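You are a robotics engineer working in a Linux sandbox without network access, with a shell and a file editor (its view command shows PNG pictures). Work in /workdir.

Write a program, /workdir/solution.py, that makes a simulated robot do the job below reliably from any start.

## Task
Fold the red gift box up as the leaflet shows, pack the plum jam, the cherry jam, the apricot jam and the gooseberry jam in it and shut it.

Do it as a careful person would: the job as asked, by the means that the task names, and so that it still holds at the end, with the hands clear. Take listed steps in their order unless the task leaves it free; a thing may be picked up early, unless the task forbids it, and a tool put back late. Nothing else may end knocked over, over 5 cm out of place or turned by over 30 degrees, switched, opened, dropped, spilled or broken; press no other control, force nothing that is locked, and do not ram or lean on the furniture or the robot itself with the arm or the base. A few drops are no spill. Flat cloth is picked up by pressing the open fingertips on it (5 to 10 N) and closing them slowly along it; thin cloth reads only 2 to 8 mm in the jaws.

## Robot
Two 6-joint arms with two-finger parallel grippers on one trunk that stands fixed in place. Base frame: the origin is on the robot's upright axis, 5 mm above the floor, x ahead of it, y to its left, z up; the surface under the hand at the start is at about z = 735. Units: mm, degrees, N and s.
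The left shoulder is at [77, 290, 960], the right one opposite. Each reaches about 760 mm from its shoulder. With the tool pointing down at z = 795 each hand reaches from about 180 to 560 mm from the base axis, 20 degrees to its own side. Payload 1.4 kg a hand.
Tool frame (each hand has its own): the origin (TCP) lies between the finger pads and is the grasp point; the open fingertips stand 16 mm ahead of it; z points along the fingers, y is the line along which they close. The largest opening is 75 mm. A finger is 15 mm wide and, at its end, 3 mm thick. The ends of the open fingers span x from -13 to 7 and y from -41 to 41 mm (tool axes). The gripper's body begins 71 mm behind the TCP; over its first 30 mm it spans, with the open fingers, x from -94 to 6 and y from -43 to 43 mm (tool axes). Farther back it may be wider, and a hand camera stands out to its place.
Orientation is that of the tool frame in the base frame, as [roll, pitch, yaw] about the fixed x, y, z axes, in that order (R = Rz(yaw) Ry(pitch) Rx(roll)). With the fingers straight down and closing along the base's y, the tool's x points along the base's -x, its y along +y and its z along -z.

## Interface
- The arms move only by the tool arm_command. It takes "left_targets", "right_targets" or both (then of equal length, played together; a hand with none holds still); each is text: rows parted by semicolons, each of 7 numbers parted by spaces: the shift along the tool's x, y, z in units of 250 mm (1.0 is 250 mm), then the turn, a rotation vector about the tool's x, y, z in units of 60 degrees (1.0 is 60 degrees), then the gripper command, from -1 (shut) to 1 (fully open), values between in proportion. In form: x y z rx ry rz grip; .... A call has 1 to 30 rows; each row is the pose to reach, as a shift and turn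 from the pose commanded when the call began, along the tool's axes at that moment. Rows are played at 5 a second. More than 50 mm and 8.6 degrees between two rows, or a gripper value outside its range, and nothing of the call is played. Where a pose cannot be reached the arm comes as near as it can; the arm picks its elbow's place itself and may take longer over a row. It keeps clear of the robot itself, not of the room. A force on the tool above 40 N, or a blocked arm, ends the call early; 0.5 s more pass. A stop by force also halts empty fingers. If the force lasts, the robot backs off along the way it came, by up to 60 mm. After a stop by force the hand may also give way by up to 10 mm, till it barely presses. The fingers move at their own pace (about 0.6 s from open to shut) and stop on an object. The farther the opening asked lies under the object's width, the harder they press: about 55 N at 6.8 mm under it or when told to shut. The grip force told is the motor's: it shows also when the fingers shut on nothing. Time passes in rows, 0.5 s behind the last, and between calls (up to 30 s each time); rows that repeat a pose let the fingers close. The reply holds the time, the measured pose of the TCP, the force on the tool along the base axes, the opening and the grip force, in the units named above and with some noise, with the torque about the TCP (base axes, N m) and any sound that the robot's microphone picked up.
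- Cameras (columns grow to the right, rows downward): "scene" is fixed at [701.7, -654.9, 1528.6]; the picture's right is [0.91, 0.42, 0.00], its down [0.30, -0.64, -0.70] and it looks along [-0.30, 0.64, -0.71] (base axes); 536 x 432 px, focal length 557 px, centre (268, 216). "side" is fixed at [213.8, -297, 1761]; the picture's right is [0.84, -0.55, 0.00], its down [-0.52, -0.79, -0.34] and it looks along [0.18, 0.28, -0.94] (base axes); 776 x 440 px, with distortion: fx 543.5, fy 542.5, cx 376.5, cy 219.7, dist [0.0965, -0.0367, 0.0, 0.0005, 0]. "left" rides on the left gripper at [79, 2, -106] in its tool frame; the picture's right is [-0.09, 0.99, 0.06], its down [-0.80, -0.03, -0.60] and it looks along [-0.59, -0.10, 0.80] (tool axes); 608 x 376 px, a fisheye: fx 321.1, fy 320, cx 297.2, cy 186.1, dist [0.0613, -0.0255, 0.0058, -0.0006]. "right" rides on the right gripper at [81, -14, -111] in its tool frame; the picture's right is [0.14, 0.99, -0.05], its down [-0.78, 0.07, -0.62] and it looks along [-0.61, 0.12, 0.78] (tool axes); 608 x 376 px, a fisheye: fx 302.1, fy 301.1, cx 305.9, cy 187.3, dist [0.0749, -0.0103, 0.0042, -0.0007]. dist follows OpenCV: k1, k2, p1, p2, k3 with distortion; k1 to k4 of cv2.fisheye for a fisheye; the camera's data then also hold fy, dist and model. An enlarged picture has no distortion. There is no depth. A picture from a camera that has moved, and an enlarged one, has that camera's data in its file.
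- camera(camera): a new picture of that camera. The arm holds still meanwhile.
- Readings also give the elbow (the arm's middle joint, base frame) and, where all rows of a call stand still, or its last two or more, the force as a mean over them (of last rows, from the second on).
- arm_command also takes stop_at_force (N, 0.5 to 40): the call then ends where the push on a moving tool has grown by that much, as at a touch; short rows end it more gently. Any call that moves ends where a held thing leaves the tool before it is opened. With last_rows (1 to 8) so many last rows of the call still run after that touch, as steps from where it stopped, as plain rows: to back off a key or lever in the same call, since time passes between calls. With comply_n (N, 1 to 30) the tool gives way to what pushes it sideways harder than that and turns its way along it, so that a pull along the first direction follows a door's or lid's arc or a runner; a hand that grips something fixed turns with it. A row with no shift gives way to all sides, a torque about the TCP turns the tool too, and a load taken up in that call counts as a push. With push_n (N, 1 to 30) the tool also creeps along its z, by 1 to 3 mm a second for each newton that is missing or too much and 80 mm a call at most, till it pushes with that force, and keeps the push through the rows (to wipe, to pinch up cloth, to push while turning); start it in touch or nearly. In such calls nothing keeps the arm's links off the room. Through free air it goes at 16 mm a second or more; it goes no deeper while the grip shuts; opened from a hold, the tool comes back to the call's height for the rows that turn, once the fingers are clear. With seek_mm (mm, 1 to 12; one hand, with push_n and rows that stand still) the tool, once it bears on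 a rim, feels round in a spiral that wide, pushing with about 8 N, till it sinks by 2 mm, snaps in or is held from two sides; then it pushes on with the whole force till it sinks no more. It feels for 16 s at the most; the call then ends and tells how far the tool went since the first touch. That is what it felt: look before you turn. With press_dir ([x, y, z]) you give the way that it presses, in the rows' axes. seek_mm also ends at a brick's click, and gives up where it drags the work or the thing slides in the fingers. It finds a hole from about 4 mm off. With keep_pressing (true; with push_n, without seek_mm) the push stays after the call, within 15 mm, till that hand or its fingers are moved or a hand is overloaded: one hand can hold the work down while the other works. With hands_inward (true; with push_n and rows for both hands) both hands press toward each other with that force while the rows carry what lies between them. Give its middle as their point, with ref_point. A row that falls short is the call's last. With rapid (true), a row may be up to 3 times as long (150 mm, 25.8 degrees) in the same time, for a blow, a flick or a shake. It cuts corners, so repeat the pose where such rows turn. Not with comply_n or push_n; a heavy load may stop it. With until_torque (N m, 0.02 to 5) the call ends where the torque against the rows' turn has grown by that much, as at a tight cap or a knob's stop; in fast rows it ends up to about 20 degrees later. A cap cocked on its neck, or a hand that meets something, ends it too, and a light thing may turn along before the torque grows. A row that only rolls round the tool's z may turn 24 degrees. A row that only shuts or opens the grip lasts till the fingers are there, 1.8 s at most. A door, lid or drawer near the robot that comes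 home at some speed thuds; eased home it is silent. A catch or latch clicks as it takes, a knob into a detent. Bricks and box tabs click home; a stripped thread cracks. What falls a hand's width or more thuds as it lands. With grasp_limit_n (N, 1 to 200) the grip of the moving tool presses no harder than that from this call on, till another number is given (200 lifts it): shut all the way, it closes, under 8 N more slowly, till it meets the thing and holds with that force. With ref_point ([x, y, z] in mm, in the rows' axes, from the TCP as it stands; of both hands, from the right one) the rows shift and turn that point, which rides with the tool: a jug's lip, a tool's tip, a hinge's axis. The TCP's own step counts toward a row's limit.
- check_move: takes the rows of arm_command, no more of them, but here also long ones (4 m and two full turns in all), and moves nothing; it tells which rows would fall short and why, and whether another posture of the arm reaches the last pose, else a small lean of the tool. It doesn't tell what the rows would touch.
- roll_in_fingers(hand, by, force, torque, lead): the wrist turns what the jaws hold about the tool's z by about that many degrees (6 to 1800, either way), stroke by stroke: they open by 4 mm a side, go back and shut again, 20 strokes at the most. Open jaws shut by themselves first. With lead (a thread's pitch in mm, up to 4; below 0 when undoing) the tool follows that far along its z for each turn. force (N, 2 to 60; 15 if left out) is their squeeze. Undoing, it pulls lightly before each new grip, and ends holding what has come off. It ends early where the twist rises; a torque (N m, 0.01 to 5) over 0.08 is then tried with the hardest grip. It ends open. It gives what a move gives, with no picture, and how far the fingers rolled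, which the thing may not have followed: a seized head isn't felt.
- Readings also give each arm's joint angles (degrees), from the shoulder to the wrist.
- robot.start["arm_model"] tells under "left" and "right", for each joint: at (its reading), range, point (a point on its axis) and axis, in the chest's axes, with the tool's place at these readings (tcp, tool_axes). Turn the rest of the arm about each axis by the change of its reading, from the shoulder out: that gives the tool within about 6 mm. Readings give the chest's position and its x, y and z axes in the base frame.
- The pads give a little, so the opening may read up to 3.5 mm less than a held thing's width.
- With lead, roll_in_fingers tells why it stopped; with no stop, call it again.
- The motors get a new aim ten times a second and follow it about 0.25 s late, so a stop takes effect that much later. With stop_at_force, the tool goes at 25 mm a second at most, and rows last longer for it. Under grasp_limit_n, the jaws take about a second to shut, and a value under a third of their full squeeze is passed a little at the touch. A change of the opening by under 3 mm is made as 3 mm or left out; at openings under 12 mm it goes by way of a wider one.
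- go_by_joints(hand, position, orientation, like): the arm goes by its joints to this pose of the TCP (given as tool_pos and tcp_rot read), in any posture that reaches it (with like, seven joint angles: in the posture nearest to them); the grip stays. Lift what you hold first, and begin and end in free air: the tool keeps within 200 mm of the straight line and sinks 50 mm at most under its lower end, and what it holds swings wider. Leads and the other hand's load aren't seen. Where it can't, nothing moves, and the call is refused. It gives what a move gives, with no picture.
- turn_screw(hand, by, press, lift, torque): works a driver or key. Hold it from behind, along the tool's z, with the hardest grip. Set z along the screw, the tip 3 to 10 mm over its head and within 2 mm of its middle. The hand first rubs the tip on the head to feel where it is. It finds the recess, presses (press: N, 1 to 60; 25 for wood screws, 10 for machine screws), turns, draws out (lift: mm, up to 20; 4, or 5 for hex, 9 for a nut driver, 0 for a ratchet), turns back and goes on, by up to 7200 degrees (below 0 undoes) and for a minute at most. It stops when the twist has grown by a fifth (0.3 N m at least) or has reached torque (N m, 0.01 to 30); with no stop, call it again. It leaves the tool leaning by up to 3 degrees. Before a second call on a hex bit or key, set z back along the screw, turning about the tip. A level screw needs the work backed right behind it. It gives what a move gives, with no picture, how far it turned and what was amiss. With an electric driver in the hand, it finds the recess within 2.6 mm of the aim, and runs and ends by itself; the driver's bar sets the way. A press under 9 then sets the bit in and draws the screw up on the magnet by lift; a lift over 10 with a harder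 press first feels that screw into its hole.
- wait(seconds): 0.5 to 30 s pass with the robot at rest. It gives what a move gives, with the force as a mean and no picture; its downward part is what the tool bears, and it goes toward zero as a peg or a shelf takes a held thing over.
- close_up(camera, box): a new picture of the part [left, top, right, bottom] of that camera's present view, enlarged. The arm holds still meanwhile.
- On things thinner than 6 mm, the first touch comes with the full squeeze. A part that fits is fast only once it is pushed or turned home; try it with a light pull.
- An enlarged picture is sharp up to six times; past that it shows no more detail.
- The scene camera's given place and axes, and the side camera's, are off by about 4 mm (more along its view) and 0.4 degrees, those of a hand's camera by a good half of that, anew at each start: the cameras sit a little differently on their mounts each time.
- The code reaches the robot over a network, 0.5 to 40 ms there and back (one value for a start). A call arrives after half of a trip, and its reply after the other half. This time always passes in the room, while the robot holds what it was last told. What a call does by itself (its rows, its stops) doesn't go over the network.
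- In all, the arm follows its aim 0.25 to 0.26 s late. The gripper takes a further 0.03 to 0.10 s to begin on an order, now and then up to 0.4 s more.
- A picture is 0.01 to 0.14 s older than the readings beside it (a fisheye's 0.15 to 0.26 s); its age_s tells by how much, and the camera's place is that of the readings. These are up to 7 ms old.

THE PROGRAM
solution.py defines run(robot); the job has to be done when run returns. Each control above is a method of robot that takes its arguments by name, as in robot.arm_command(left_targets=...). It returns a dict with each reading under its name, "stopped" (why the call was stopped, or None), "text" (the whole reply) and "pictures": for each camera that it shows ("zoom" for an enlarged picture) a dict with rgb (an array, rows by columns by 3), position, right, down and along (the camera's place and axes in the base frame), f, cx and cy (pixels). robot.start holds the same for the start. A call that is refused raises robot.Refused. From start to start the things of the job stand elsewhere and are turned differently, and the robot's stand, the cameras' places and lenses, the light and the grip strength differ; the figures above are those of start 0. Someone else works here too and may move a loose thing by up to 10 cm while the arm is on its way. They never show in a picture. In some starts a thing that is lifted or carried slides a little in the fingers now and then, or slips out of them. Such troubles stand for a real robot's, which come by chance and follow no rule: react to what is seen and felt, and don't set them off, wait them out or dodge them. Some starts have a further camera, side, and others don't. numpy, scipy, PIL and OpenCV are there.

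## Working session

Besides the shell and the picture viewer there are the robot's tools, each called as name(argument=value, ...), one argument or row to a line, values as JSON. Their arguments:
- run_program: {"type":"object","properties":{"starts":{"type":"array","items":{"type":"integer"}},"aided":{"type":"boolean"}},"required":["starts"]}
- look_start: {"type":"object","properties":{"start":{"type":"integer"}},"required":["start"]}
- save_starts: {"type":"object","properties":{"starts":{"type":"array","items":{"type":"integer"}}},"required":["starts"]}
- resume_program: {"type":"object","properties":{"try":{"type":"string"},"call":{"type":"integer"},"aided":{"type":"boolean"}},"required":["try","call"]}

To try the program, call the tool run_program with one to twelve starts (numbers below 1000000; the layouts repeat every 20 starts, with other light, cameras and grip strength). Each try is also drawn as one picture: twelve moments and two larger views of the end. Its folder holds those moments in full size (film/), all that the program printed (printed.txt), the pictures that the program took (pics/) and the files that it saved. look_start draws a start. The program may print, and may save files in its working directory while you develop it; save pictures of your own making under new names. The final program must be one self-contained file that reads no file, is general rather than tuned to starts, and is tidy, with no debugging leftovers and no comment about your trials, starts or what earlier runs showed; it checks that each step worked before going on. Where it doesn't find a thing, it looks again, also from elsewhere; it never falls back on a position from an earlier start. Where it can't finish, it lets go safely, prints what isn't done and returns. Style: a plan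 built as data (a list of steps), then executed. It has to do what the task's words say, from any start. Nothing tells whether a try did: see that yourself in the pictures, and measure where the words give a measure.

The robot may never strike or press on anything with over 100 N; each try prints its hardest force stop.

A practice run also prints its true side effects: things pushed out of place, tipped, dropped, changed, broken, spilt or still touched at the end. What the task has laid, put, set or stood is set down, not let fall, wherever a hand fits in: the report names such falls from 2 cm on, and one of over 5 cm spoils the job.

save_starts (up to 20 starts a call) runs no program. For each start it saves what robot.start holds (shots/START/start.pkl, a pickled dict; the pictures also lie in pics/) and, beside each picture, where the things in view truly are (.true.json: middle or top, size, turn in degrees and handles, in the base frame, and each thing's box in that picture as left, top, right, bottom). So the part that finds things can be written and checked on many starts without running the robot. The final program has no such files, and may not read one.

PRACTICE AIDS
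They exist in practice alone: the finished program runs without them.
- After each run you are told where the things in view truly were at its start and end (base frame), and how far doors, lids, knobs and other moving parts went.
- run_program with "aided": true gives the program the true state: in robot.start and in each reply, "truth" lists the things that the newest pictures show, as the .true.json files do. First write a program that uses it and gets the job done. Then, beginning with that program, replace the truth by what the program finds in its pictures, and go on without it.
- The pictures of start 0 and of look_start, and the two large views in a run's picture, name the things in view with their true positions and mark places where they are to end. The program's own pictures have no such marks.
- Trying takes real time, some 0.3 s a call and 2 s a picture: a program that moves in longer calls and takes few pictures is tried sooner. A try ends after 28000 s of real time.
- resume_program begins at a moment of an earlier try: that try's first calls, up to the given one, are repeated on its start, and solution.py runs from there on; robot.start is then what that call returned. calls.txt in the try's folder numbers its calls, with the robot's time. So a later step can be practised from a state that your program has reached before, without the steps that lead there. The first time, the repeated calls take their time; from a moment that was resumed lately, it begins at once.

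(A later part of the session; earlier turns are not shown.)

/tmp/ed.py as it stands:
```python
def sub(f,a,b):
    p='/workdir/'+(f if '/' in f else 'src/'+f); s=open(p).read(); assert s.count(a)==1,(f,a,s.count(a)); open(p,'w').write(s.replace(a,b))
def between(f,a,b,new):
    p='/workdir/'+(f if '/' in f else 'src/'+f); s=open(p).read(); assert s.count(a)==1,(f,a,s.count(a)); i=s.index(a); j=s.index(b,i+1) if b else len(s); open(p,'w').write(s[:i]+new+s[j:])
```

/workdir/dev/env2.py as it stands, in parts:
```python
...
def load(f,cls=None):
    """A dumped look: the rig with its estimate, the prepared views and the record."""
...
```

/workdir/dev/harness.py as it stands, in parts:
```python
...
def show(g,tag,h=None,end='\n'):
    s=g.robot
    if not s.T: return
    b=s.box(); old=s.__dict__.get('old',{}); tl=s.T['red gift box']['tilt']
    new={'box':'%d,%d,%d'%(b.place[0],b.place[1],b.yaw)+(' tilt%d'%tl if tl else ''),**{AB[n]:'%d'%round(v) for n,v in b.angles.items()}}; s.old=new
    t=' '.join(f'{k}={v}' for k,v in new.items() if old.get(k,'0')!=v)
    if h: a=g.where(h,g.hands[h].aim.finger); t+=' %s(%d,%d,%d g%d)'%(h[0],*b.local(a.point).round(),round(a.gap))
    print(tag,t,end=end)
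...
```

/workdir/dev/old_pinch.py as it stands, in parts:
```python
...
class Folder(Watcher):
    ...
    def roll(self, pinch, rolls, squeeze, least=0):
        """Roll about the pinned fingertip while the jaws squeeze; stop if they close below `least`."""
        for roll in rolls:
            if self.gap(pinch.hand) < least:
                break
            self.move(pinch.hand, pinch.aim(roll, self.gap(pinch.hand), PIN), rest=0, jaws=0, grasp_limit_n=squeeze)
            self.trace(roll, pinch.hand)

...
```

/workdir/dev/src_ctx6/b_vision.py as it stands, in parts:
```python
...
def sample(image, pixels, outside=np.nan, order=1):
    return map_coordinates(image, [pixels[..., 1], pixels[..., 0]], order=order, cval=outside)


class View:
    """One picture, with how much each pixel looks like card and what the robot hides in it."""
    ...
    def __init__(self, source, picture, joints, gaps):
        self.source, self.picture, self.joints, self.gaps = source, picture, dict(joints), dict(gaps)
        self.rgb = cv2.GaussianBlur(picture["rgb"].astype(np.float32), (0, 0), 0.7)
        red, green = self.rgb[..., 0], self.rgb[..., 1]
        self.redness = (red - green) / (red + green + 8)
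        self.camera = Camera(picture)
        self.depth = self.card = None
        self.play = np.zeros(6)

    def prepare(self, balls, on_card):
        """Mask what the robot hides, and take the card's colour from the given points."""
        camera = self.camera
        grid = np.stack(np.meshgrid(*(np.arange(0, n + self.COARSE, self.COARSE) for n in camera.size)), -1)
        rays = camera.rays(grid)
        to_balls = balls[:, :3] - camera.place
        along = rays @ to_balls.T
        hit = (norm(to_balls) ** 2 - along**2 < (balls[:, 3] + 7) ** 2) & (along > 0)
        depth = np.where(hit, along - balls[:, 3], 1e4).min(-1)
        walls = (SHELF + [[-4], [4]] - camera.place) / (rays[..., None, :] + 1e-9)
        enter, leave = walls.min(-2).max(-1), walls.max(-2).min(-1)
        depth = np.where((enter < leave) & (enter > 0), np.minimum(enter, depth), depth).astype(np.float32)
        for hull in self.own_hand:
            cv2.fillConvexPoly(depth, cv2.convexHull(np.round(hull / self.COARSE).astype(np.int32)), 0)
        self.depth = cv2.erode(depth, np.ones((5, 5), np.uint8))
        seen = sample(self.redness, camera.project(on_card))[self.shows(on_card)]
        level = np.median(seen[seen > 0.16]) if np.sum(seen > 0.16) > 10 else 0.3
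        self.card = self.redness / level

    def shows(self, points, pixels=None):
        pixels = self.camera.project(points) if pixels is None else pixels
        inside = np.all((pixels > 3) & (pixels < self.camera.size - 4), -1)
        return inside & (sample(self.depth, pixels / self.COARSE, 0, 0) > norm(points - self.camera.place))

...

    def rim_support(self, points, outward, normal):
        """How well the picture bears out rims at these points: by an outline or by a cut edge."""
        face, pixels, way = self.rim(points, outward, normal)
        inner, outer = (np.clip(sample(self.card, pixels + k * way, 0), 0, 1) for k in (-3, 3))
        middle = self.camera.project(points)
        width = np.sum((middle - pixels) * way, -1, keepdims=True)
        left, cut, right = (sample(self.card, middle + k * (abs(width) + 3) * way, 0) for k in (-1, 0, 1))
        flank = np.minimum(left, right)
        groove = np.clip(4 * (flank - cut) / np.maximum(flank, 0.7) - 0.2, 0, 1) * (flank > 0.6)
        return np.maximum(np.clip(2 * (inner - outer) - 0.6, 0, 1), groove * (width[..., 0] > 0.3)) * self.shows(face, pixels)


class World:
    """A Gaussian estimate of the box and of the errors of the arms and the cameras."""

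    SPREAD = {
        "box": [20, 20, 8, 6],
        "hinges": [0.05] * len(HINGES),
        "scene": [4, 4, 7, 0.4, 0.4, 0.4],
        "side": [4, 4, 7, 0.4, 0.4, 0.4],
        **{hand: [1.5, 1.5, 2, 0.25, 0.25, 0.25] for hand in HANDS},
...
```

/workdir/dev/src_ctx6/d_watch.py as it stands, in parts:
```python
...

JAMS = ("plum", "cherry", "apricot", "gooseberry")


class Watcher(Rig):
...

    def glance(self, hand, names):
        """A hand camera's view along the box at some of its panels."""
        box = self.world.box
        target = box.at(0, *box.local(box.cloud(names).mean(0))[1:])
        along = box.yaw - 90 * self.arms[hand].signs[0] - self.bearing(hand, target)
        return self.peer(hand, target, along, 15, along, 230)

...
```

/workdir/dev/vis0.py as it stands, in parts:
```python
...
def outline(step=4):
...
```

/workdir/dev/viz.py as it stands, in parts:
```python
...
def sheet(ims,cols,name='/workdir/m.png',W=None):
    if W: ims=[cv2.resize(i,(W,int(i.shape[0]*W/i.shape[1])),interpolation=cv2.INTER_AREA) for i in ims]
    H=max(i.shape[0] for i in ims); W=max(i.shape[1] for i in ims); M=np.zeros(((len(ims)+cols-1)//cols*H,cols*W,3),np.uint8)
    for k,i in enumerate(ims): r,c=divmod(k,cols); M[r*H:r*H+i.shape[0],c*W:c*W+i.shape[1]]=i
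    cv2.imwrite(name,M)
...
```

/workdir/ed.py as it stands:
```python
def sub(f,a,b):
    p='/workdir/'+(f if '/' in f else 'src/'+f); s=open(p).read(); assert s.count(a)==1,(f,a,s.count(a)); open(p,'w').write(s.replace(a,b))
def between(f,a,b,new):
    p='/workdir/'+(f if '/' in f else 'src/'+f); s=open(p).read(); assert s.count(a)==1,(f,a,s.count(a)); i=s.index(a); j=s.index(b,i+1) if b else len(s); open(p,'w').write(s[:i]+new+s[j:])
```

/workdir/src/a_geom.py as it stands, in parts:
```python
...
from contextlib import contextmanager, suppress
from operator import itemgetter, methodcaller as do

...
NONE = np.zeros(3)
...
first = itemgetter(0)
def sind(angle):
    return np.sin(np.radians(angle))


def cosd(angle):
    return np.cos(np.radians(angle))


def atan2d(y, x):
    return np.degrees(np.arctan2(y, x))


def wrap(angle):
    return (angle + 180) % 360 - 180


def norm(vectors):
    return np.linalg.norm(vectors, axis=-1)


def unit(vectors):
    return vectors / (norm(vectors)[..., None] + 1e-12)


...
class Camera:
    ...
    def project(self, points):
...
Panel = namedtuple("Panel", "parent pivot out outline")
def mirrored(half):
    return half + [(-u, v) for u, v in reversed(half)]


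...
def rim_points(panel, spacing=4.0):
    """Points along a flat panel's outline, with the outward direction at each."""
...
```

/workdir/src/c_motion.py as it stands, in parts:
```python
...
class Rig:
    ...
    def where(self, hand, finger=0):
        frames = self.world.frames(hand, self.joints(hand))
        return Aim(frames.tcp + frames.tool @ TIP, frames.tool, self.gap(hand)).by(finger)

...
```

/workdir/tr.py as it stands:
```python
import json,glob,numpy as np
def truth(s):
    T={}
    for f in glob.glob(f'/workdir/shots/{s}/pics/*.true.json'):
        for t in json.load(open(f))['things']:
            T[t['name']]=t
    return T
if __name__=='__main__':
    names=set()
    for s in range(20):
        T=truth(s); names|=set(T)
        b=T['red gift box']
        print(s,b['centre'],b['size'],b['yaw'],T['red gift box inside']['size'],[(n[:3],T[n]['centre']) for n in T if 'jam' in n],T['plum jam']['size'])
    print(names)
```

```bash
cd /workdir && cat > /tmp/e2.py <<'EOF'
exec(open('/workdir/ed.py').read())
F='b_vision.py'
between(F,'    def rim_support','class World','''    @cached_property
    def edges(self):
        """For eight directions, how sharp an edge runs that way through each pixel."""
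        shade = np.log(self.rgb + 12)
        across, down = (cv2.Sobel(shade, -1, k, 1 - k) / 8 for k in (1, 0))
        slopes = np.array([norm(cosd(a) * down - sind(a) * across) for a in np.arange(8) * 22.5], np.float32)
        return np.maximum(slopes - np.roll(slopes, 4, 0), 0) / (cv2.dilate(slopes.max(0), np.ones((3, 3))) + 0.035)

    def edginess(self, points, along, slack):
        """How well lines through the points match edges within `slack` mm, and which of the points show."""
        pixels = self.camera.project(points)
        size = 2 * round(slack * self.scale) + 1
        if size not in self.spread:
            self.spread[size] = np.array([cv2.blur(cv2.dilate(edges, np.ones((size, size))), (size, size))
                                          for edges in self.edges])
        way = self.camera.project(points + along) - pixels
        direction = np.round(atan2d(way[..., 1], way[..., 0]) / 22.5).astype(int) % 8
        column, row = np.moveaxis(np.clip(np.round(pixels), 0, self.camera.size - 1).astype(int), -1, 0)
        return self.spread[size][direction, row, column], self.shows(points, pixels)

    @cached_property
    def tint(self):
        """Each pixel's hue and saturation, as the angle and the length of a complex number."""
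        hsv = cv2.cvtColor(self.rgb + 4, cv2.COLOR_RGB2HSV)
        return hsv[..., 1] * np.exp(1j * np.radians(hsv[..., 0]))


def tint_at(views, points):
    """The mean tint of groups of points over all views."""
    shown = np.array([view.shows(points) for view in views])
    tints = np.array([sample(view.tint, view.camera.project(points), 0, 0) for view in views])
    return np.sum(tints * shown, (0, -1)) / np.maximum(np.sum(shown, (0, -1)), 1)


def support(views, outline, slack):
    """How well the views bear out shapes; `outline` gives their points, lines and weights as seen from a place."""
    total, weight = 0, 0
    for view in views:
        points, along, weights = outline(view.camera.place)
        match, shown = view.edginess(points, along, slack)
        total, weight = total + np.sum(match * weights * shown, -1), weight + np.sum(weights * shown, -1)
    return total / (weight + 0.2 * points.shape[-2])


def climb(rate, start, spread, slacks=(3, 3, 2, 2, 1.4, 1, 0.7, 0.5, 0.3)):
    """Search ever closer round a guess for the one with the best `rate(guesses, slack)`."""
    chance = np.random.default_rng(0)
    for slack in slacks:
        guesses = start + np.r_[[0 * start], chance.normal(size=(150, len(start)))] * spread * slack / slacks[0]
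        ratings = rate(guesses, slack)
        start = guesses[ratings.argmax()]
    return ratings.max(), start


def jar_outline(jars, eye):
    """A jar is given by its middle, the tilt and the heading of its axis, its width and its height."""
    centre, (tilt, heading, width, height) = jars[:, None, :3], jars.T[3:, :, None, None]
    axis = cosd(tilt) * Z + sind(tilt) * (cosd(heading) * X + sind(heading) * Y)
    sight = unit(eye - centre)
    side, facing = unit(np.cross(axis, sight)), np.sum(axis * sight, -1)
    angles = np.arange(-165, 180, 30)
    radial = cosd(angles)[:, None] * np.cross(side, axis) + sind(angles)[:, None] * side
    near = abs(angles) < 90
    rings = [(0.5, 0.49, near | (facing > 0)), (0.5, 0.43, (facing > 0.15) & (angles < 180)),
             (0.28, 0.5, near & (abs(facing) < 0.93)), (-0.48, 0.47, 0.5 * (near | (facing < 0)))]
    parts = [(centre + up * height * axis + out * width * radial, np.cross(axis, radial), weights)
             for up, out, weights in rings]
    parts += [(centre + up * height * axis + out * width * side, axis, 1.5 * np.sqrt(1.001 - facing**2))
              for up in (-0.3, -0.1, 0.1, 0.35) for out in (-0.5, 0.5)]
    return [np.concatenate(part, 1) for part in zip(*parts)]


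def board_outline(boards, eye=None):
    """A board is given by the middle of its top, its yaw, its length and its width."""
    centre, (yaw, length, width) = boards[:, None, :3], boards.T[3:, :, None, None]
    along = cosd(yaw) * X + sind(yaw) * Y
    across = np.cross(Z, along)
    flat, outward = rim_points(Panel(None, NONE, X, mirrored([(160, -32), (160, 32)])), 10)
    points = centre + flat[:, :1] / 320 * length * along + flat[:, 1:2] / 64 * width * across
    return points, outward[:, :1] * across - outward[:, 1:2] * along, 1


''')
sub(F,'''        self.play = np.zeros(6)
''','''        self.play, self.spread = np.zeros(6), {}
''')
sub(F,'''        self.card = self.redness / level
''','''        self.card = self.redness / level
        self.scale = camera.focal[0] / np.median(norm(on_card - camera.place))
''')
sub('a_geom.py','from operator import','from functools import cached_property, partial\nfrom operator import')
F='d_watch.py'
sub(F,'JAMS = ("plum", "cherry", "apricot", "gooseberry")\n','''JAMS = {"plum": -32, "cherry": 0, "apricot": 30, "gooseberry": 65}  # the hue of each
JAR_CORE = np.array([[a, b, 0] for a, b in ((0, 0), (9, 9), (9, -9), (-9, 9), (-9, -9))], float)
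''')
sub(F,'''    def glance(''','''    def rate_jars(self, views, name, jars, slack):
        """How well the views bear out jars of a jam, which stand or lie on the table or on something thin."""
        foot = jars[:, 2] - np.where(jars[:, 3] > 0, jars[:, 5], jars[:, 6]) / 2 - self.world.mean[2]
        hue = np.angle(tint_at(views, jars[:, None, :3] + JAR_CORE), deg=True)
        return (support(views, partial(jar_outline, jars), slack) - ((foot - 2) / 14) ** 4
                - np.sum((jars[:, 5:] - self.jar_size) ** 2, 1) / 1500
                - np.maximum(abs(wrap(hue - JAMS[name])) - 8, 0) / 100)

    def seek_jars(self, views, centre, reach):
        """The jams that are seen within `reach` of a place."""
        width, height = self.jar_size
        cells = np.array([(x, y, self.world.mean[2] + height / 2) for x, y in itertools.product(
            *(np.arange(middle - span, middle + span + 1, 5) for middle, span in zip(centre, reach)))])
        tints = tint_at(views, cells[:, None] + JAR_CORE + 4 * Z)
        cells, hues = cells[abs(tints) > 0.15], np.angle(tints[abs(tints) > 0.15], deg=True)
        found = {name: [] for name in JAMS}
        for poses in ([(-1, 0, 0), (6, 0, 0)], [((width - height) / 2, 90, heading) for heading in range(0, 360, 30)]):
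            jars = np.array([[np.r_[NONE[:2], pose, width, height] for pose in poses]]) + np.pad(cells, ((0, 0), (0, 4)))[:, None]
            ratings = np.array([support(views, partial(jar_outline, each), 3) for each in jars.swapaxes(0, 1)]).T
            for name, hue in JAMS.items():
                left = ratings.max(1) - np.maximum(abs(wrap(hues - hue)) - 8, 0) / 100
                for _ in range(3 * bool(len(left))):
                    best = left.argmax()
                    left[norm(cells - cells[best]) < 15] = -1
                    found[name].append(climb(partial(self.rate_jars, views, name), jars[best, ratings[best].argmax()],
                                             [2.5, 2.5, 2, 0, poses[0][1] / 8, 1.2, 1.2]))
        return found

    def glance(''')
EOF
python3 /tmp/e2.py; cat > dev/an44.py <<'EOF'
exec(open('/workdir/dev/env2.py').read())
ims=[]
for f in sorted(glob.glob('/workdir/runs/070*/jars*.pkl'))+sorted(glob.glob('/workdir/runs/070*/spot*.pkl'))[:-3]:
    g,vs,d=load(f); T=d['T']; t0=time.time(); n0=d.get('jar')
    r=g.seek_jars(vs,*((T[n0+' jam']['centre'],(30,30)) if n0 else ((470,-30),(250,400)))); o=f[18:36]
    for n in ([n0] if n0 else JAMS):
        t=T[n+' jam']; c=np.array(t['centre'])+d['bias'][:3]; s,j=max(r[n],key=first)
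        o+=' | %.2f/%.2f e(%d,%d,%d) s(%d,%d)'%(s,max([a for a,b in r[n] if norm(b[:3]-j[:3])>12 or b[3]!=j[3]]+[0]),*(j[:3]-c).round(),*(j[5:]-t['size'][1:]).round())+' TILT'*(abs(j[3]-t['tilt'])>20)
        if n0:
            P,_,w=jar_outline(j[None],vs[0].camera.place); im=cv2.resize(vs[0].picture['rgb'][...,::-1],None,fx=2,fy=2); p=(vs[0].camera.project(P[w>0])*2+.5).round().astype(int)
            for q in p: cv2.circle(im,tuple(map(int,q)),1,(255,255,0),-1)
            ims.append(cv2.getRectSubPix(im,(230,230),tuple(map(float,p.mean(0)))))
    print(o,'%.0fs'%(time.time()-t0))
sheet(ims,7)
EOF
sed -i "s/' TILT'\*(abs(j\[3\]-t\['tilt'\])>20)/' TILT'*int(abs(j[3]-t['tilt'])>20)/" dev/an44.py; python3 dev/an44.py
```

```text
start1/jars0061.pk | 0.02/0.01 e(11,-14,2) s(1,1) TILT | 0.32/0.27 e(-15,-81,-2) s(-2,3) | 0.43/0.37 e(0,-1,-1) s(0,2) | 0.40/0.24 e(0,-1,-1) s(1,3) 8s
start11/jars0061.p | -0.10/0.00 e(141,-234,-7) s(-1,-1) TILT | 0.22/0.18 e(136,-144,-7) s(-1,-1) TILT | 0.39/0.38 e(-7,-66,-1) s(-1,0) | 0.40/0.26 e(1,0,0) s(-1,0) 9s
start12/jars0061.p | 0.03/0.00 e(143,-478,-2) s(1,2) TILT | 0.25/0.23 e(0,1,0) s(-2,3) | 0.42/0.40 e(1,1,-2) s(-1,3) | 0.40/0.27 e(1,1,-1) s(0,3) 8s
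start15/jars0061.p | 0.03/0.02 e(22,-3,3) s(2,-3) TILT | 0.34/0.33 e(28,87,-3) s(-2,-1) | 0.38/0.30 e(3,-1,-3) s(-1,-1) | 0.24/0.17 e(1,0,-2) s(-2,1) 8s
start17/jars0061.p | 0.11/0.00 e(5,1,-1) s(-2,3) | 0.34/0.30 e(-13,85,-2) s(1,0) | 0.35/0.31 e(1,-1,-1) s(0,2) | 0.26/0.23 e(2,-2,-6) s(1,0) 7s
start2/jars0064.pk | 0.04/0.02 e(-22,-87,-2) s(0,-1) | 0.36/0.34 e(0,-2,-2) s(0,-1) | 0.39/0.28 e(1,-2,0) s(0,1) | 0.31/0.22 e(0,-1,-1) s(0,0) 8s
start6/jars0064.pk | 0.08/0.04 e(-31,-107,-3) s(-2,1) | 0.40/0.36 e(0,-1,-1) s(-2,1) | 0.39/0.31 e(1,-2,-2) s(-3,1) | 0.27/0.15 e(1,-2,-3) s(-3,2) 10s
start9/jars0064.pk | -0.06/0.00 e(-2,68,-1) s(-1,2) | 0.26/0.25 e(1,1,-1) s(-1,2) | 0.38/0.37 e(43,135,-1) s(-2,1) | 0.33/0.23 e(1,0,0) s(-2,2) 9s
start1/spot0930.pk | 0.25/0.24 e(31,-4,-6) s(0,3) TILT 1s
start1/spot0945.pk | 0.38/0.36 e(21,19,1) s(2,2) TILT 1s
start1/spot0963.pk | 0.35/0.30 e(4,2,-3) s(1,3) 1s
start1/spot0983.pk | 0.38/0.26 e(1,1,0) s(0,3) 1s
start2/spot0776.pk | 0.27/0.26 e(-7,10,-5) s(1,-3) TILT 1s
start2/spot0792.pk | 0.27/0.27 e(-6,4,5) s(-1,-2) 1s
start2/spot0811.pk | 0.28/0.26 e(4,-2,-2) s(1,2) 1s
start2/spot0827.pk | 0.40/0.23 e(0,1,1) s(0,-3) 1s
start2/spot0844.pk | 0.34/0.32 e(5,-1,0) s(0,2) 1s
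start2/spot0863.pk | 0.35/0.26 e(1,-3,3) s(0,-3) 1s
start2/spot0878.pk | 0.27/0.23 e(-2,-4,3) s(-1,-2) 1s
start2/spot0888.pk | 0.32/0.23 e(1,-3,2) s(0,0) 1s
```

View /workdir/m.png

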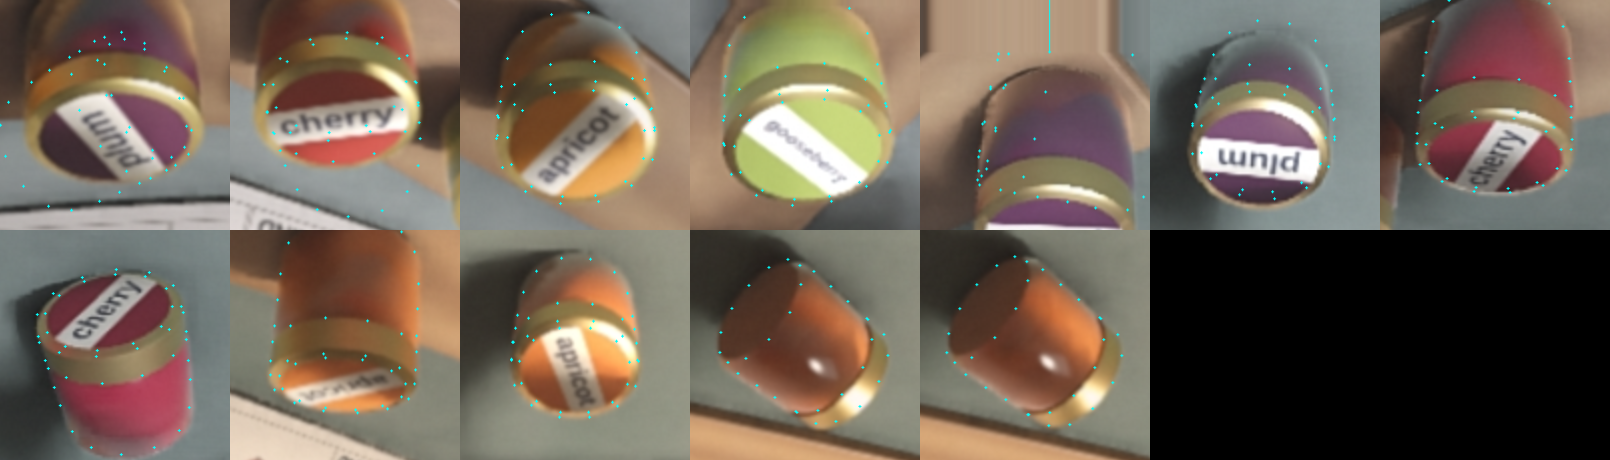

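```bash
cd /workdir && cat > dev/an45.py <<'EOF'
exec(open('/workdir/dev/env2.py').read())
outs=np.arange(.34,.56,.02); ups=np.array([.52,.5,.47,.44,.35,.32,.29,.26,.23,.2,-.42,-.46,-.5]); A=np.zeros((3,len(ups),len(outs),2)); n=0
for f in sorted(glob.glob('/workdir/runs/070*/jars*.pkl')):
    g,vs,d=load(f); T=d['T']
    for nm in JAMS:
        t=T[nm+' jam']; c=np.array(t['centre'])+d['bias'][:3]; W,H=t['size'][1:]
        s,j=climb(lambda J,k:support(vs,partial(jar_outline,J),k),np.r_[c,0,0,W,H],[1.5,1.5,0,0,0,0,0]); c=j[:3]
        for v in vs:
            sight=unit(v.camera.place-c); side=unit(np.cross(Z,sight))
            for k,an in enumerate((np.arange(-70,71,20),np.arange(110,251,20),np.array([-90,90]))):
                r=cosd(an)[:,None]*np.cross(side,Z)+sind(an)[:,None]*side
                P=c+ups[:,None,None,None]*H*Z+outs[:,None,None]*W*r
                e,sh=v.edginess(P,np.cross(Z,r) if k<2 else Z,0); A[k,...,0]+=(e*sh).sum(-1); A[k,...,1]+=sh.sum(-1)
print((outs*100).round()); E=(100*A[...,0]/A[...,1]).astype(int)
for i,u in enumerate(ups): print('%5.2f'%u,*E[:,i])
EOF
python3 dev/an45.py
```

```text
[34. 36. 38. 40. 42. 44. 46. 48. 50. 52. 54. 56.]
 0.52 [14 19 28 36 40 38 33 33 35 34 30 26] [16 23 31 40 44 43 41 39 34 27 20 15] [10 16 23 35 39 37 33 33 33 26 17 12]
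 0.50 [16 23 31 39 40 36 32 34 36 35 30 24] [14 19 27 36 43 44 42 40 37 31 24 19] [10 15 23 34 39 37 34 34 34 27 18 12]
 0.47 [21 29 35 39 37 34 35 37 38 33 26 22] [11 14 19 28 37 42 42 41 40 36 30 24] [10 15 23 34 37 36 34 34 35 28 19 14]
 0.44 [26 32 36 37 36 35 37 39 35 28 24 21] [11 13 15 22 29 36 40 40 40 38 34 29] [ 9 15 23 34 37 35 33 36 36 29 20 14]
 0.35 [31 34 37 38 36 34 31 29 28 30 30 26] [13 13 13 15 17 21 26 28 30 31 32 32] [ 9 15 21 28 30 31 31 35 36 27 17 11]
 0.32 [32 35 36 35 33 31 29 31 33 33 29 23] [12 12 13 14 16 19 22 25 27 28 28 29] [ 9 14 20 26 27 28 29 34 33 26 17 12]
 0.29 [33 34 33 31 30 31 33 36 36 32 25 20] [11 12 12 14 15 17 19 22 24 25 26 26] [ 8 12 18 23 25 27 29 32 33 26 16 11]
 0.26 [31 31 30 30 31 35 38 38 33 26 21 17] [10 10 11 12 14 16 18 20 22 23 24 24] [ 8 12 17 22 25 25 27 32 33 26 17 11]
 0.23 [29 29 30 32 36 38 39 34 27 21 17 16] [10  9 10 11 13 15 17 18 21 22 22 21] [ 7 12 16 21 23 24 25 32 33 27 18 11]
 0.20 [28 30 33 36 38 38 34 27 20 18 18 16] [10  9 10 10 12 14 15 17 19 21 21 20] [ 8 11 16 20 21 22 25 31 33 28 19 12]
-0.42 [21 23 26 29 32 34 35 36 35 31 26 21] [11 10 10 10 10 10 11 12 12 13 14 14] [12 17 22 28 34 36 35 36 35 30 24 14]
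-0.46 [22 25 29 33 37 38 38 35 32 26 22 20] [11 11 11 10 11 10 11 11 12 13 14 13] [14 18 23 30 34 36 34 35 36 31 22 14]
-0.50 [25 30 35 39 41 39 35 30 26 22 20 20] [11 11 11 11 11 11 11 11 12 13 14 13] [14 19 24 30 33 35 32 33 33 28 19 12]
```

```bash
cd /workdir && cat > /tmp/e3.py <<'EOF'
exec(open('/workdir/ed.py').read())
F='b_vision.py'
between(F,'def tint_at','def climb','''def mean_over(views, shapes, measure):
    """The mean of `measure(view, points, lines)` on shapes, whose points, lines and weights are `shapes(eye)`."""
    total, weight = 0, 0
    for view in views:
        points, along, weights = shapes(view.camera.place)
        values, shown = measure(view, points, along)
        total, weight = total + np.sum(values * weights * shown, -1), weight + np.sum(weights * shown, -1)
    return total / (weight + 0.2 * points.shape[-2])


def support(views, outline, slack):
    return mean_over(views, outline, partial(View.edginess, slack=slack))


def tint_of(views, patches):
    return mean_over(views, patches, lambda view, points, _: (
        sample(view.tint, view.camera.project(points), 0, 0), view.shows(points)))


''')
between(F,'def jar_outline','def board_outline','''# Rings round a jar: height and radius as shares of its size, weight, and the end from which all of the ring shows.
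JAR_EDGES = [(0.48, 0.495, 1, 1), (0.5, 0.42, 1, 2), (0.245, 0.48, 1, 0), (-0.5, 0.42, 0.7, -1)]
JAM_PATCHES = [(0.5, 0.34, 1, 2), (0.05, 0.46, 1, 0), (-0.15, 0.46, 1, 0), (-0.5, 0.25, 0.5, -2)]
LID_PATCHES = [(0.36, 0.49, 1, 0)]


def on_jars(rings, jars, eye):
    """A jar is given by its middle, the tilt and the heading of its axis, its width and its height."""
    centre, (tilt, heading, width, height) = jars[:, None, :3], jars.T[3:, :, None, None]
    axis = cosd(tilt) * Z + sind(tilt) * (cosd(heading) * X + sind(heading) * Y)
    sight = unit(eye - centre)
    side, facing = unit(np.cross(axis, sight)), np.sum(axis * sight, -1)
    angles = np.arange(-165, 180, 30)
    radial = cosd(angles)[:, None] * np.cross(side, axis) + sind(angles)[:, None] * side
    near = (abs(angles) < (90 if rings is JAR_EDGES else 60)) & (abs(facing) < 0.93)
    parts = [(centre + up * height * axis + out * width * radial, np.cross(axis, radial),
              weight * ((end * facing > 0.2) | near & (abs(end) < 2))) for up, out, weight, end in rings]
    if rings is JAR_EDGES:
        parts += [(centre + up * height * axis + sign * out * width * side, axis, 1.5 * np.sqrt(1.001 - facing**2))
                  for up, out in ((-0.3, 0.45), (-0.1, 0.46), (0.1, 0.47), (0.36, 0.49)) for sign in (1, -1)]
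    return [np.concatenate(part, 1) for part in zip(*parts)]


''')
F='d_watch.py'
sub(F,'''JAR_CORE = np.array([[a, b, 0] for a, b in ((0, 0), (9, 9), (9, -9), (-9, 9), (-9, -9))], float)
''','')
between(F,'    def rate_jars','    def glance','''    def rate_jars(self, views, jars, slack):
        """How well the views bear out jars that rest on the table or on something thin."""
        foot = jars[:, 2] - np.where(jars[:, 3] > 0, jars[:, 5], jars[:, 6]) / 2 - self.world.mean[2]
        gold = tint_of(views, partial(on_jars, LID_PATCHES, jars))
        return (support(views, partial(on_jars, JAR_EDGES, jars), slack) - ((foot - 2) / 16) ** 4
                - np.sum((jars[:, 5:] - self.jar_size) ** 2, 1) / 1500 - np.maximum(0.3 - gold.imag, 0) / 2)

    def seek_jars(self, views, centre, reach):
        """What looks like jars within `reach` of a place, with its rating, the best first."""
        width, height = self.jar_size
        cells = np.array([(x, y, self.world.mean[2] + height / 2, 0, 0, width, height) for x, y in itertools.product(
            *(np.arange(middle - span, middle + span + 1, 5) for middle, span in zip(centre, reach)))])
        glints = tint_of(views, partial(on_jars, LID_PATCHES + JAM_PATCHES, cells))
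        cells, found = cells[abs(glints) > 0.1], []
        for poses in ([(-1, 0, 0), (6, 0, 0)], [((width - height) / 2, 90, heading) for heading in range(0, 360, 30)]):
            jars = cells + np.pad(poses, ((0, 0), (2, 2)))[:, None]
            ratings = np.array([self.rate_jars(views, each, 3) for each in jars])
            for _ in range(min(8, len(cells) // 25)):
                guess = jars.reshape(-1, 7)[ratings.argmax()]
                ratings[:, norm((cells - guess)[:, :2]) < 15] = -1
                found.append(climb(partial(self.rate_jars, views), guess, [2.5, 2.5, 2.5, 0, guess[3] / 8, 1.2, 1.2]))
        kept = []
        for rating, jar in sorted(found, key=first, reverse=True):
            if all(norm((jar - better)[:3]) > 32 for _, better in kept):
                kept.append((rating, jar))
        return kept

''')
EOF
python3 /tmp/e3.py; cat > dev/an44.py <<'EOF'
exec(open('/workdir/dev/env2.py').read())
for f in sorted(glob.glob('/workdir/runs/070*/jars*.pkl'))+sorted(glob.glob('/workdir/runs/070*/spot*.pkl'))[:-3]:
    g,vs,d=load(f); T=d['T']; t0=time.time(); n0=d.get('jar')
    if not n0 and len(sys.argv)>1: vs=vs[:4]
    r=g.seek_jars(vs,*((T[n0+' jam']['centre'],(30,30)) if n0 else ((470,-30),(250,400)))); o=f[23:30]
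    for s,j in r[:1 if n0 else 5]:
        n=min(JAMS,key=lambda n:norm(T[n+' jam']['centre']-j[:3])); t=T[n+' jam']; c=np.array(t['centre'])+d['bias'][:3]
        a,b=(tint_of(vs,partial(on_jars,p,j[None]))[0] for p in(JAM_PATCHES,LID_PATCHES))
        o+=' |%.2f h%d/%d g%d/%d'%(s,np.angle(a,1),100*abs(a),np.angle(b,1),100*abs(b))+(' %s e(%d,%d,%d;%d,%d)'%(n[0],*(j[:3]-c).round(),*(j[5:]-t['size'][1:]).round())+' TILT'*int(abs(j[3]-t['tilt'])>20) if norm(j[:3]-c)<25 else ' -')
    print(o,'%.0fs'%(time.time()-t0))
EOF
python3 dev/an44.py
```

```text
1/jars0 |0.39 h30/39 g28/44 a e(0,-1,-1;0,2) |0.34 h64/23 g44/32 g e(0,0,-2;0,4) |0.33 h6/35 g32/37 c e(0,0,0;-1,2) |0.22 h-28/13 g30/13 p e(0,0,-1;-1,3) 9s
11/jars |0.41 h35/46 g41/46 a e(1,-1,0;1,0) |0.41 h67/29 g47/39 g e(1,0,0;1,1) |0.38 h14/46 g39/42 c e(2,-1,0;0,1) |0.37 h0/21 g40/38 p e(0,-1,0;0,1) |0.14 h36/32 g36/30 - 11s
12/jars |0.41 h0/13 g46/37 p e(1,2,0;0,2) |0.40 h33/45 g35/48 a e(1,1,-1;0,3) |0.39 h69/30 g46/43 g e(0,0,0;0,3) |0.33 h10/39 g31/47 c e(1,0,-1;0,2) |0.16 h25/37 g28/41 - 12s
15/jars |0.35 h-4/26 g24/42 p e(2,-2,-2;0,-1) |0.34 h21/40 g25/48 a e(2,-1,-2;0,0) |0.33 h52/34 g36/43 g e(0,0,-1;-1,0) |0.31 h-1/39 g23/44 c e(2,-1,-3;-1,0) |0.22 h31/33 g40/38 - 11s
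17/jars |0.37 h-7/23 g38/36 p e(1,-1,1;0,1) |0.33 h9/44 g31/41 c e(2,-2,-1;0,1) |0.31 h28/49 g34/42 a e(0,-1,0;1,2) |0.29 h58/35 g52/38 g e(1,-1,-2;1,0) |0.17 h33/42 g30/43 - 8s
2/jars0 |0.36 h57/30 g40/39 g e(0,-1,0;1,0) |0.35 h-12/19 g30/35 p e(1,-1,0;0,1) |0.34 h24/40 g26/47 a e(1,-2,0;1,0) |0.30 h-1/35 g21/42 c e(0,-2,-1;0,0) 10s
6/jars0 |0.35 h55/31 g35/38 g e(0,-1,-2;0,2) |0.34 h-5/40 g24/37 c e(1,-1,-2;-1,0) |0.34 h-16/23 g26/36 p e(1,-2,-1;-1,1) |0.33 h22/41 g26/41 a e(1,-2,-3;-1,0) 13s
9/jars0 |0.37 h6/38 g33/43 c e(1,2,0;-1,1) |0.37 h66/35 g38/47 g e(0,0,-1;-1,1) |0.36 h32/46 g38/48 a e(0,1,-1;0,1) |0.35 h-7/18 g39/37 p e(1,2,0;-2,1) 17s
1/spot0 |0.41 h-11/17 g34/36 p e(9,2,-5;3,2) 0s
1/spot0 |0.41 h10/31 g38/31 c e(6,3,-3;2,3) 0s
1/spot0 |0.30 h28/33 g42/27 a e(3,0,-1;0,5) 0s
1/spot0 |0.32 h70/22 g49/23 g e(2,-1,-1;1,2) 0s
2/spot0 |0.30 h-44/14 g44/20 p e(9,-6,-3;4,-2) 0s
2/spot0 0s
2/spot0 |0.28 h-9/29 g39/23 c e(13,-7,-6;4,-1) 0s
2/spot0 |0.35 h-10/31 g41/20 c e(0,1,1;0,-2) 0s
2/spot0 |0.30 h21/36 g32/34 a e(4,-2,1;1,3) 0s
2/spot0 |0.32 h23/36 g40/28 a e(2,-2,0;0,-2) 0s
2/spot0 |0.28 h18/31 g39/23 a e(0,-3,3;1,-2) 0s
2/spot0 |0.29 h19/32 g39/26 a e(1,-2,2;1,-1) 0s
```

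```bash
cd /workdir && cat > /tmp/e4.py <<'EOF'
exec(open('/workdir/ed.py').read())
F='b_vision.py'
between(F,'def tint_of','def climb','''def tint_of(views, patches, shape=np.asarray):
    return mean_over(views, patches, lambda view, points, _: (
        shape(sample(view.tint, view.camera.project(points), 0, 0)), view.shows(points)))


def jam_tints(views, jars):
    """The tints of the jams; pale pixels, such as those of the labels, count for little."""
    patches = partial(on_jars, JAM_PATCHES, jars)
    return tint_of(views, patches, lambda tint: tint * abs(tint)) / (tint_of(views, patches, abs) + 1e-6)


''')
sub(F,'[(0.5, 0.34, 1, 2), (0.05, 0.46, 1, 0), (-0.15, 0.46, 1, 0), (-0.5, 0.25, 0.5, -2)]','[(0.5, 0.3, 4, 2), (0.08, 0.46, 1, 0), (-0.1, 0.46, 1, 0), (-0.5, 0.25, 0.5, -2)]')
F='d_watch.py'
sub(F,'np.maximum(0.3 - gold.imag, 0) / 2','np.maximum(0.15 - gold.imag, 0)')
sub(F,'''LID_PATCHES + JAM_PATCHES, cells))
        cells, found = cells[abs(glints) > 0.1], []''','''LID_PATCHES + JAM_PATCHES, cells), abs)
        cells, found = cells[glints > 0.2], []''')
sub(F,'min(8, len(cells) // 25)','min(8, (len(cells) + 24) // 25)')
sub('dev/an44.py','a,b=(tint_of(vs,partial(on_jars,p,j[None]))[0] for p in(JAM_PATCHES,LID_PATCHES))','a=jam_tints(vs,j[None])[0]')
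sub('dev/an44.py',"' |%.2f h%d/%d g%d/%d'%(s,np.angle(a,1),100*abs(a),np.angle(b,1),100*abs(b))","' |%.2f h%d/%d'%(s,np.angle(a,1),100*abs(a))")
sub('dev/an44.py',"' %s e(%d,%d,%d;%d,%d)'%(n[0],*(j[:3]-c).round(),*(j[5:]-t['size'][1:]).round())","' %s e%d'%(n[0],norm(j[:3]-c))")
EOF
python3 /tmp/e4.py; python3 dev/an44.py
```

```text
1/jars0 |0.42 h31/55 a e0 |0.39 h67/34 g e0 |0.38 h5/53 c e1 8s
11/jars |0.41 h37/56 a e1 |0.41 h72/38 g e1 |0.40 h-13/28 p e2 |0.39 h12/58 c e2 |0.23 h53/40 - 10s
12/jars |0.43 h-19/20 p e2 |0.41 h34/58 a e1 |0.39 h74/39 g e0 |0.36 h6/53 c e1 |0.22 h27/48 - 8s
15/jars |0.42 h-15/31 p e3 |0.38 h23/45 a e3 |0.37 h-4/51 c e3 |0.36 h56/39 g e1 |0.21 h19/38 - 9s
17/jars |0.39 h-18/31 p e1 |0.36 h6/56 c e2 |0.34 h29/63 a e0 |0.28 h59/42 g e4 |0.26 h22/37 - 8s
2/jars0 |0.41 h-23/25 p e1 |0.39 h26/47 a e2 |0.39 h59/35 g e1 |0.37 h-5/46 c e2 |0.17 h20/34 - 9s
6/jars0 |0.42 h-7/50 c e2 |0.41 h-25/29 p e3 |0.39 h23/49 a e3 |0.39 h58/37 g e1 9s
9/jars0 |0.40 h2/48 c e1 |0.38 h-21/23 p e1 |0.36 h72/41 g e0 |0.36 h32/56 a e1 |0.19 h35/47 - 10s
1/spot0 |0.46 h-20/31 p e8 0s
1/spot0 |0.47 h7/52 c e4 0s
1/spot0 |0.36 h28/57 a e3 0s
1/spot0 |0.38 h70/40 g e5 0s
2/spot0 |0.37 h-47/29 p e8 0s
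2/spot0 0s
2/spot0 |0.36 h-10/51 c e8 0s
2/spot0 |0.41 h-10/48 c e2 0s
2/spot0 |0.36 h22/57 a e4 0s
2/spot0 |0.36 h23/56 a e4 0s
2/spot0 |0.35 h19/53 a e3 0s
2/spot0 |0.34 h19/54 a e5 0s
```

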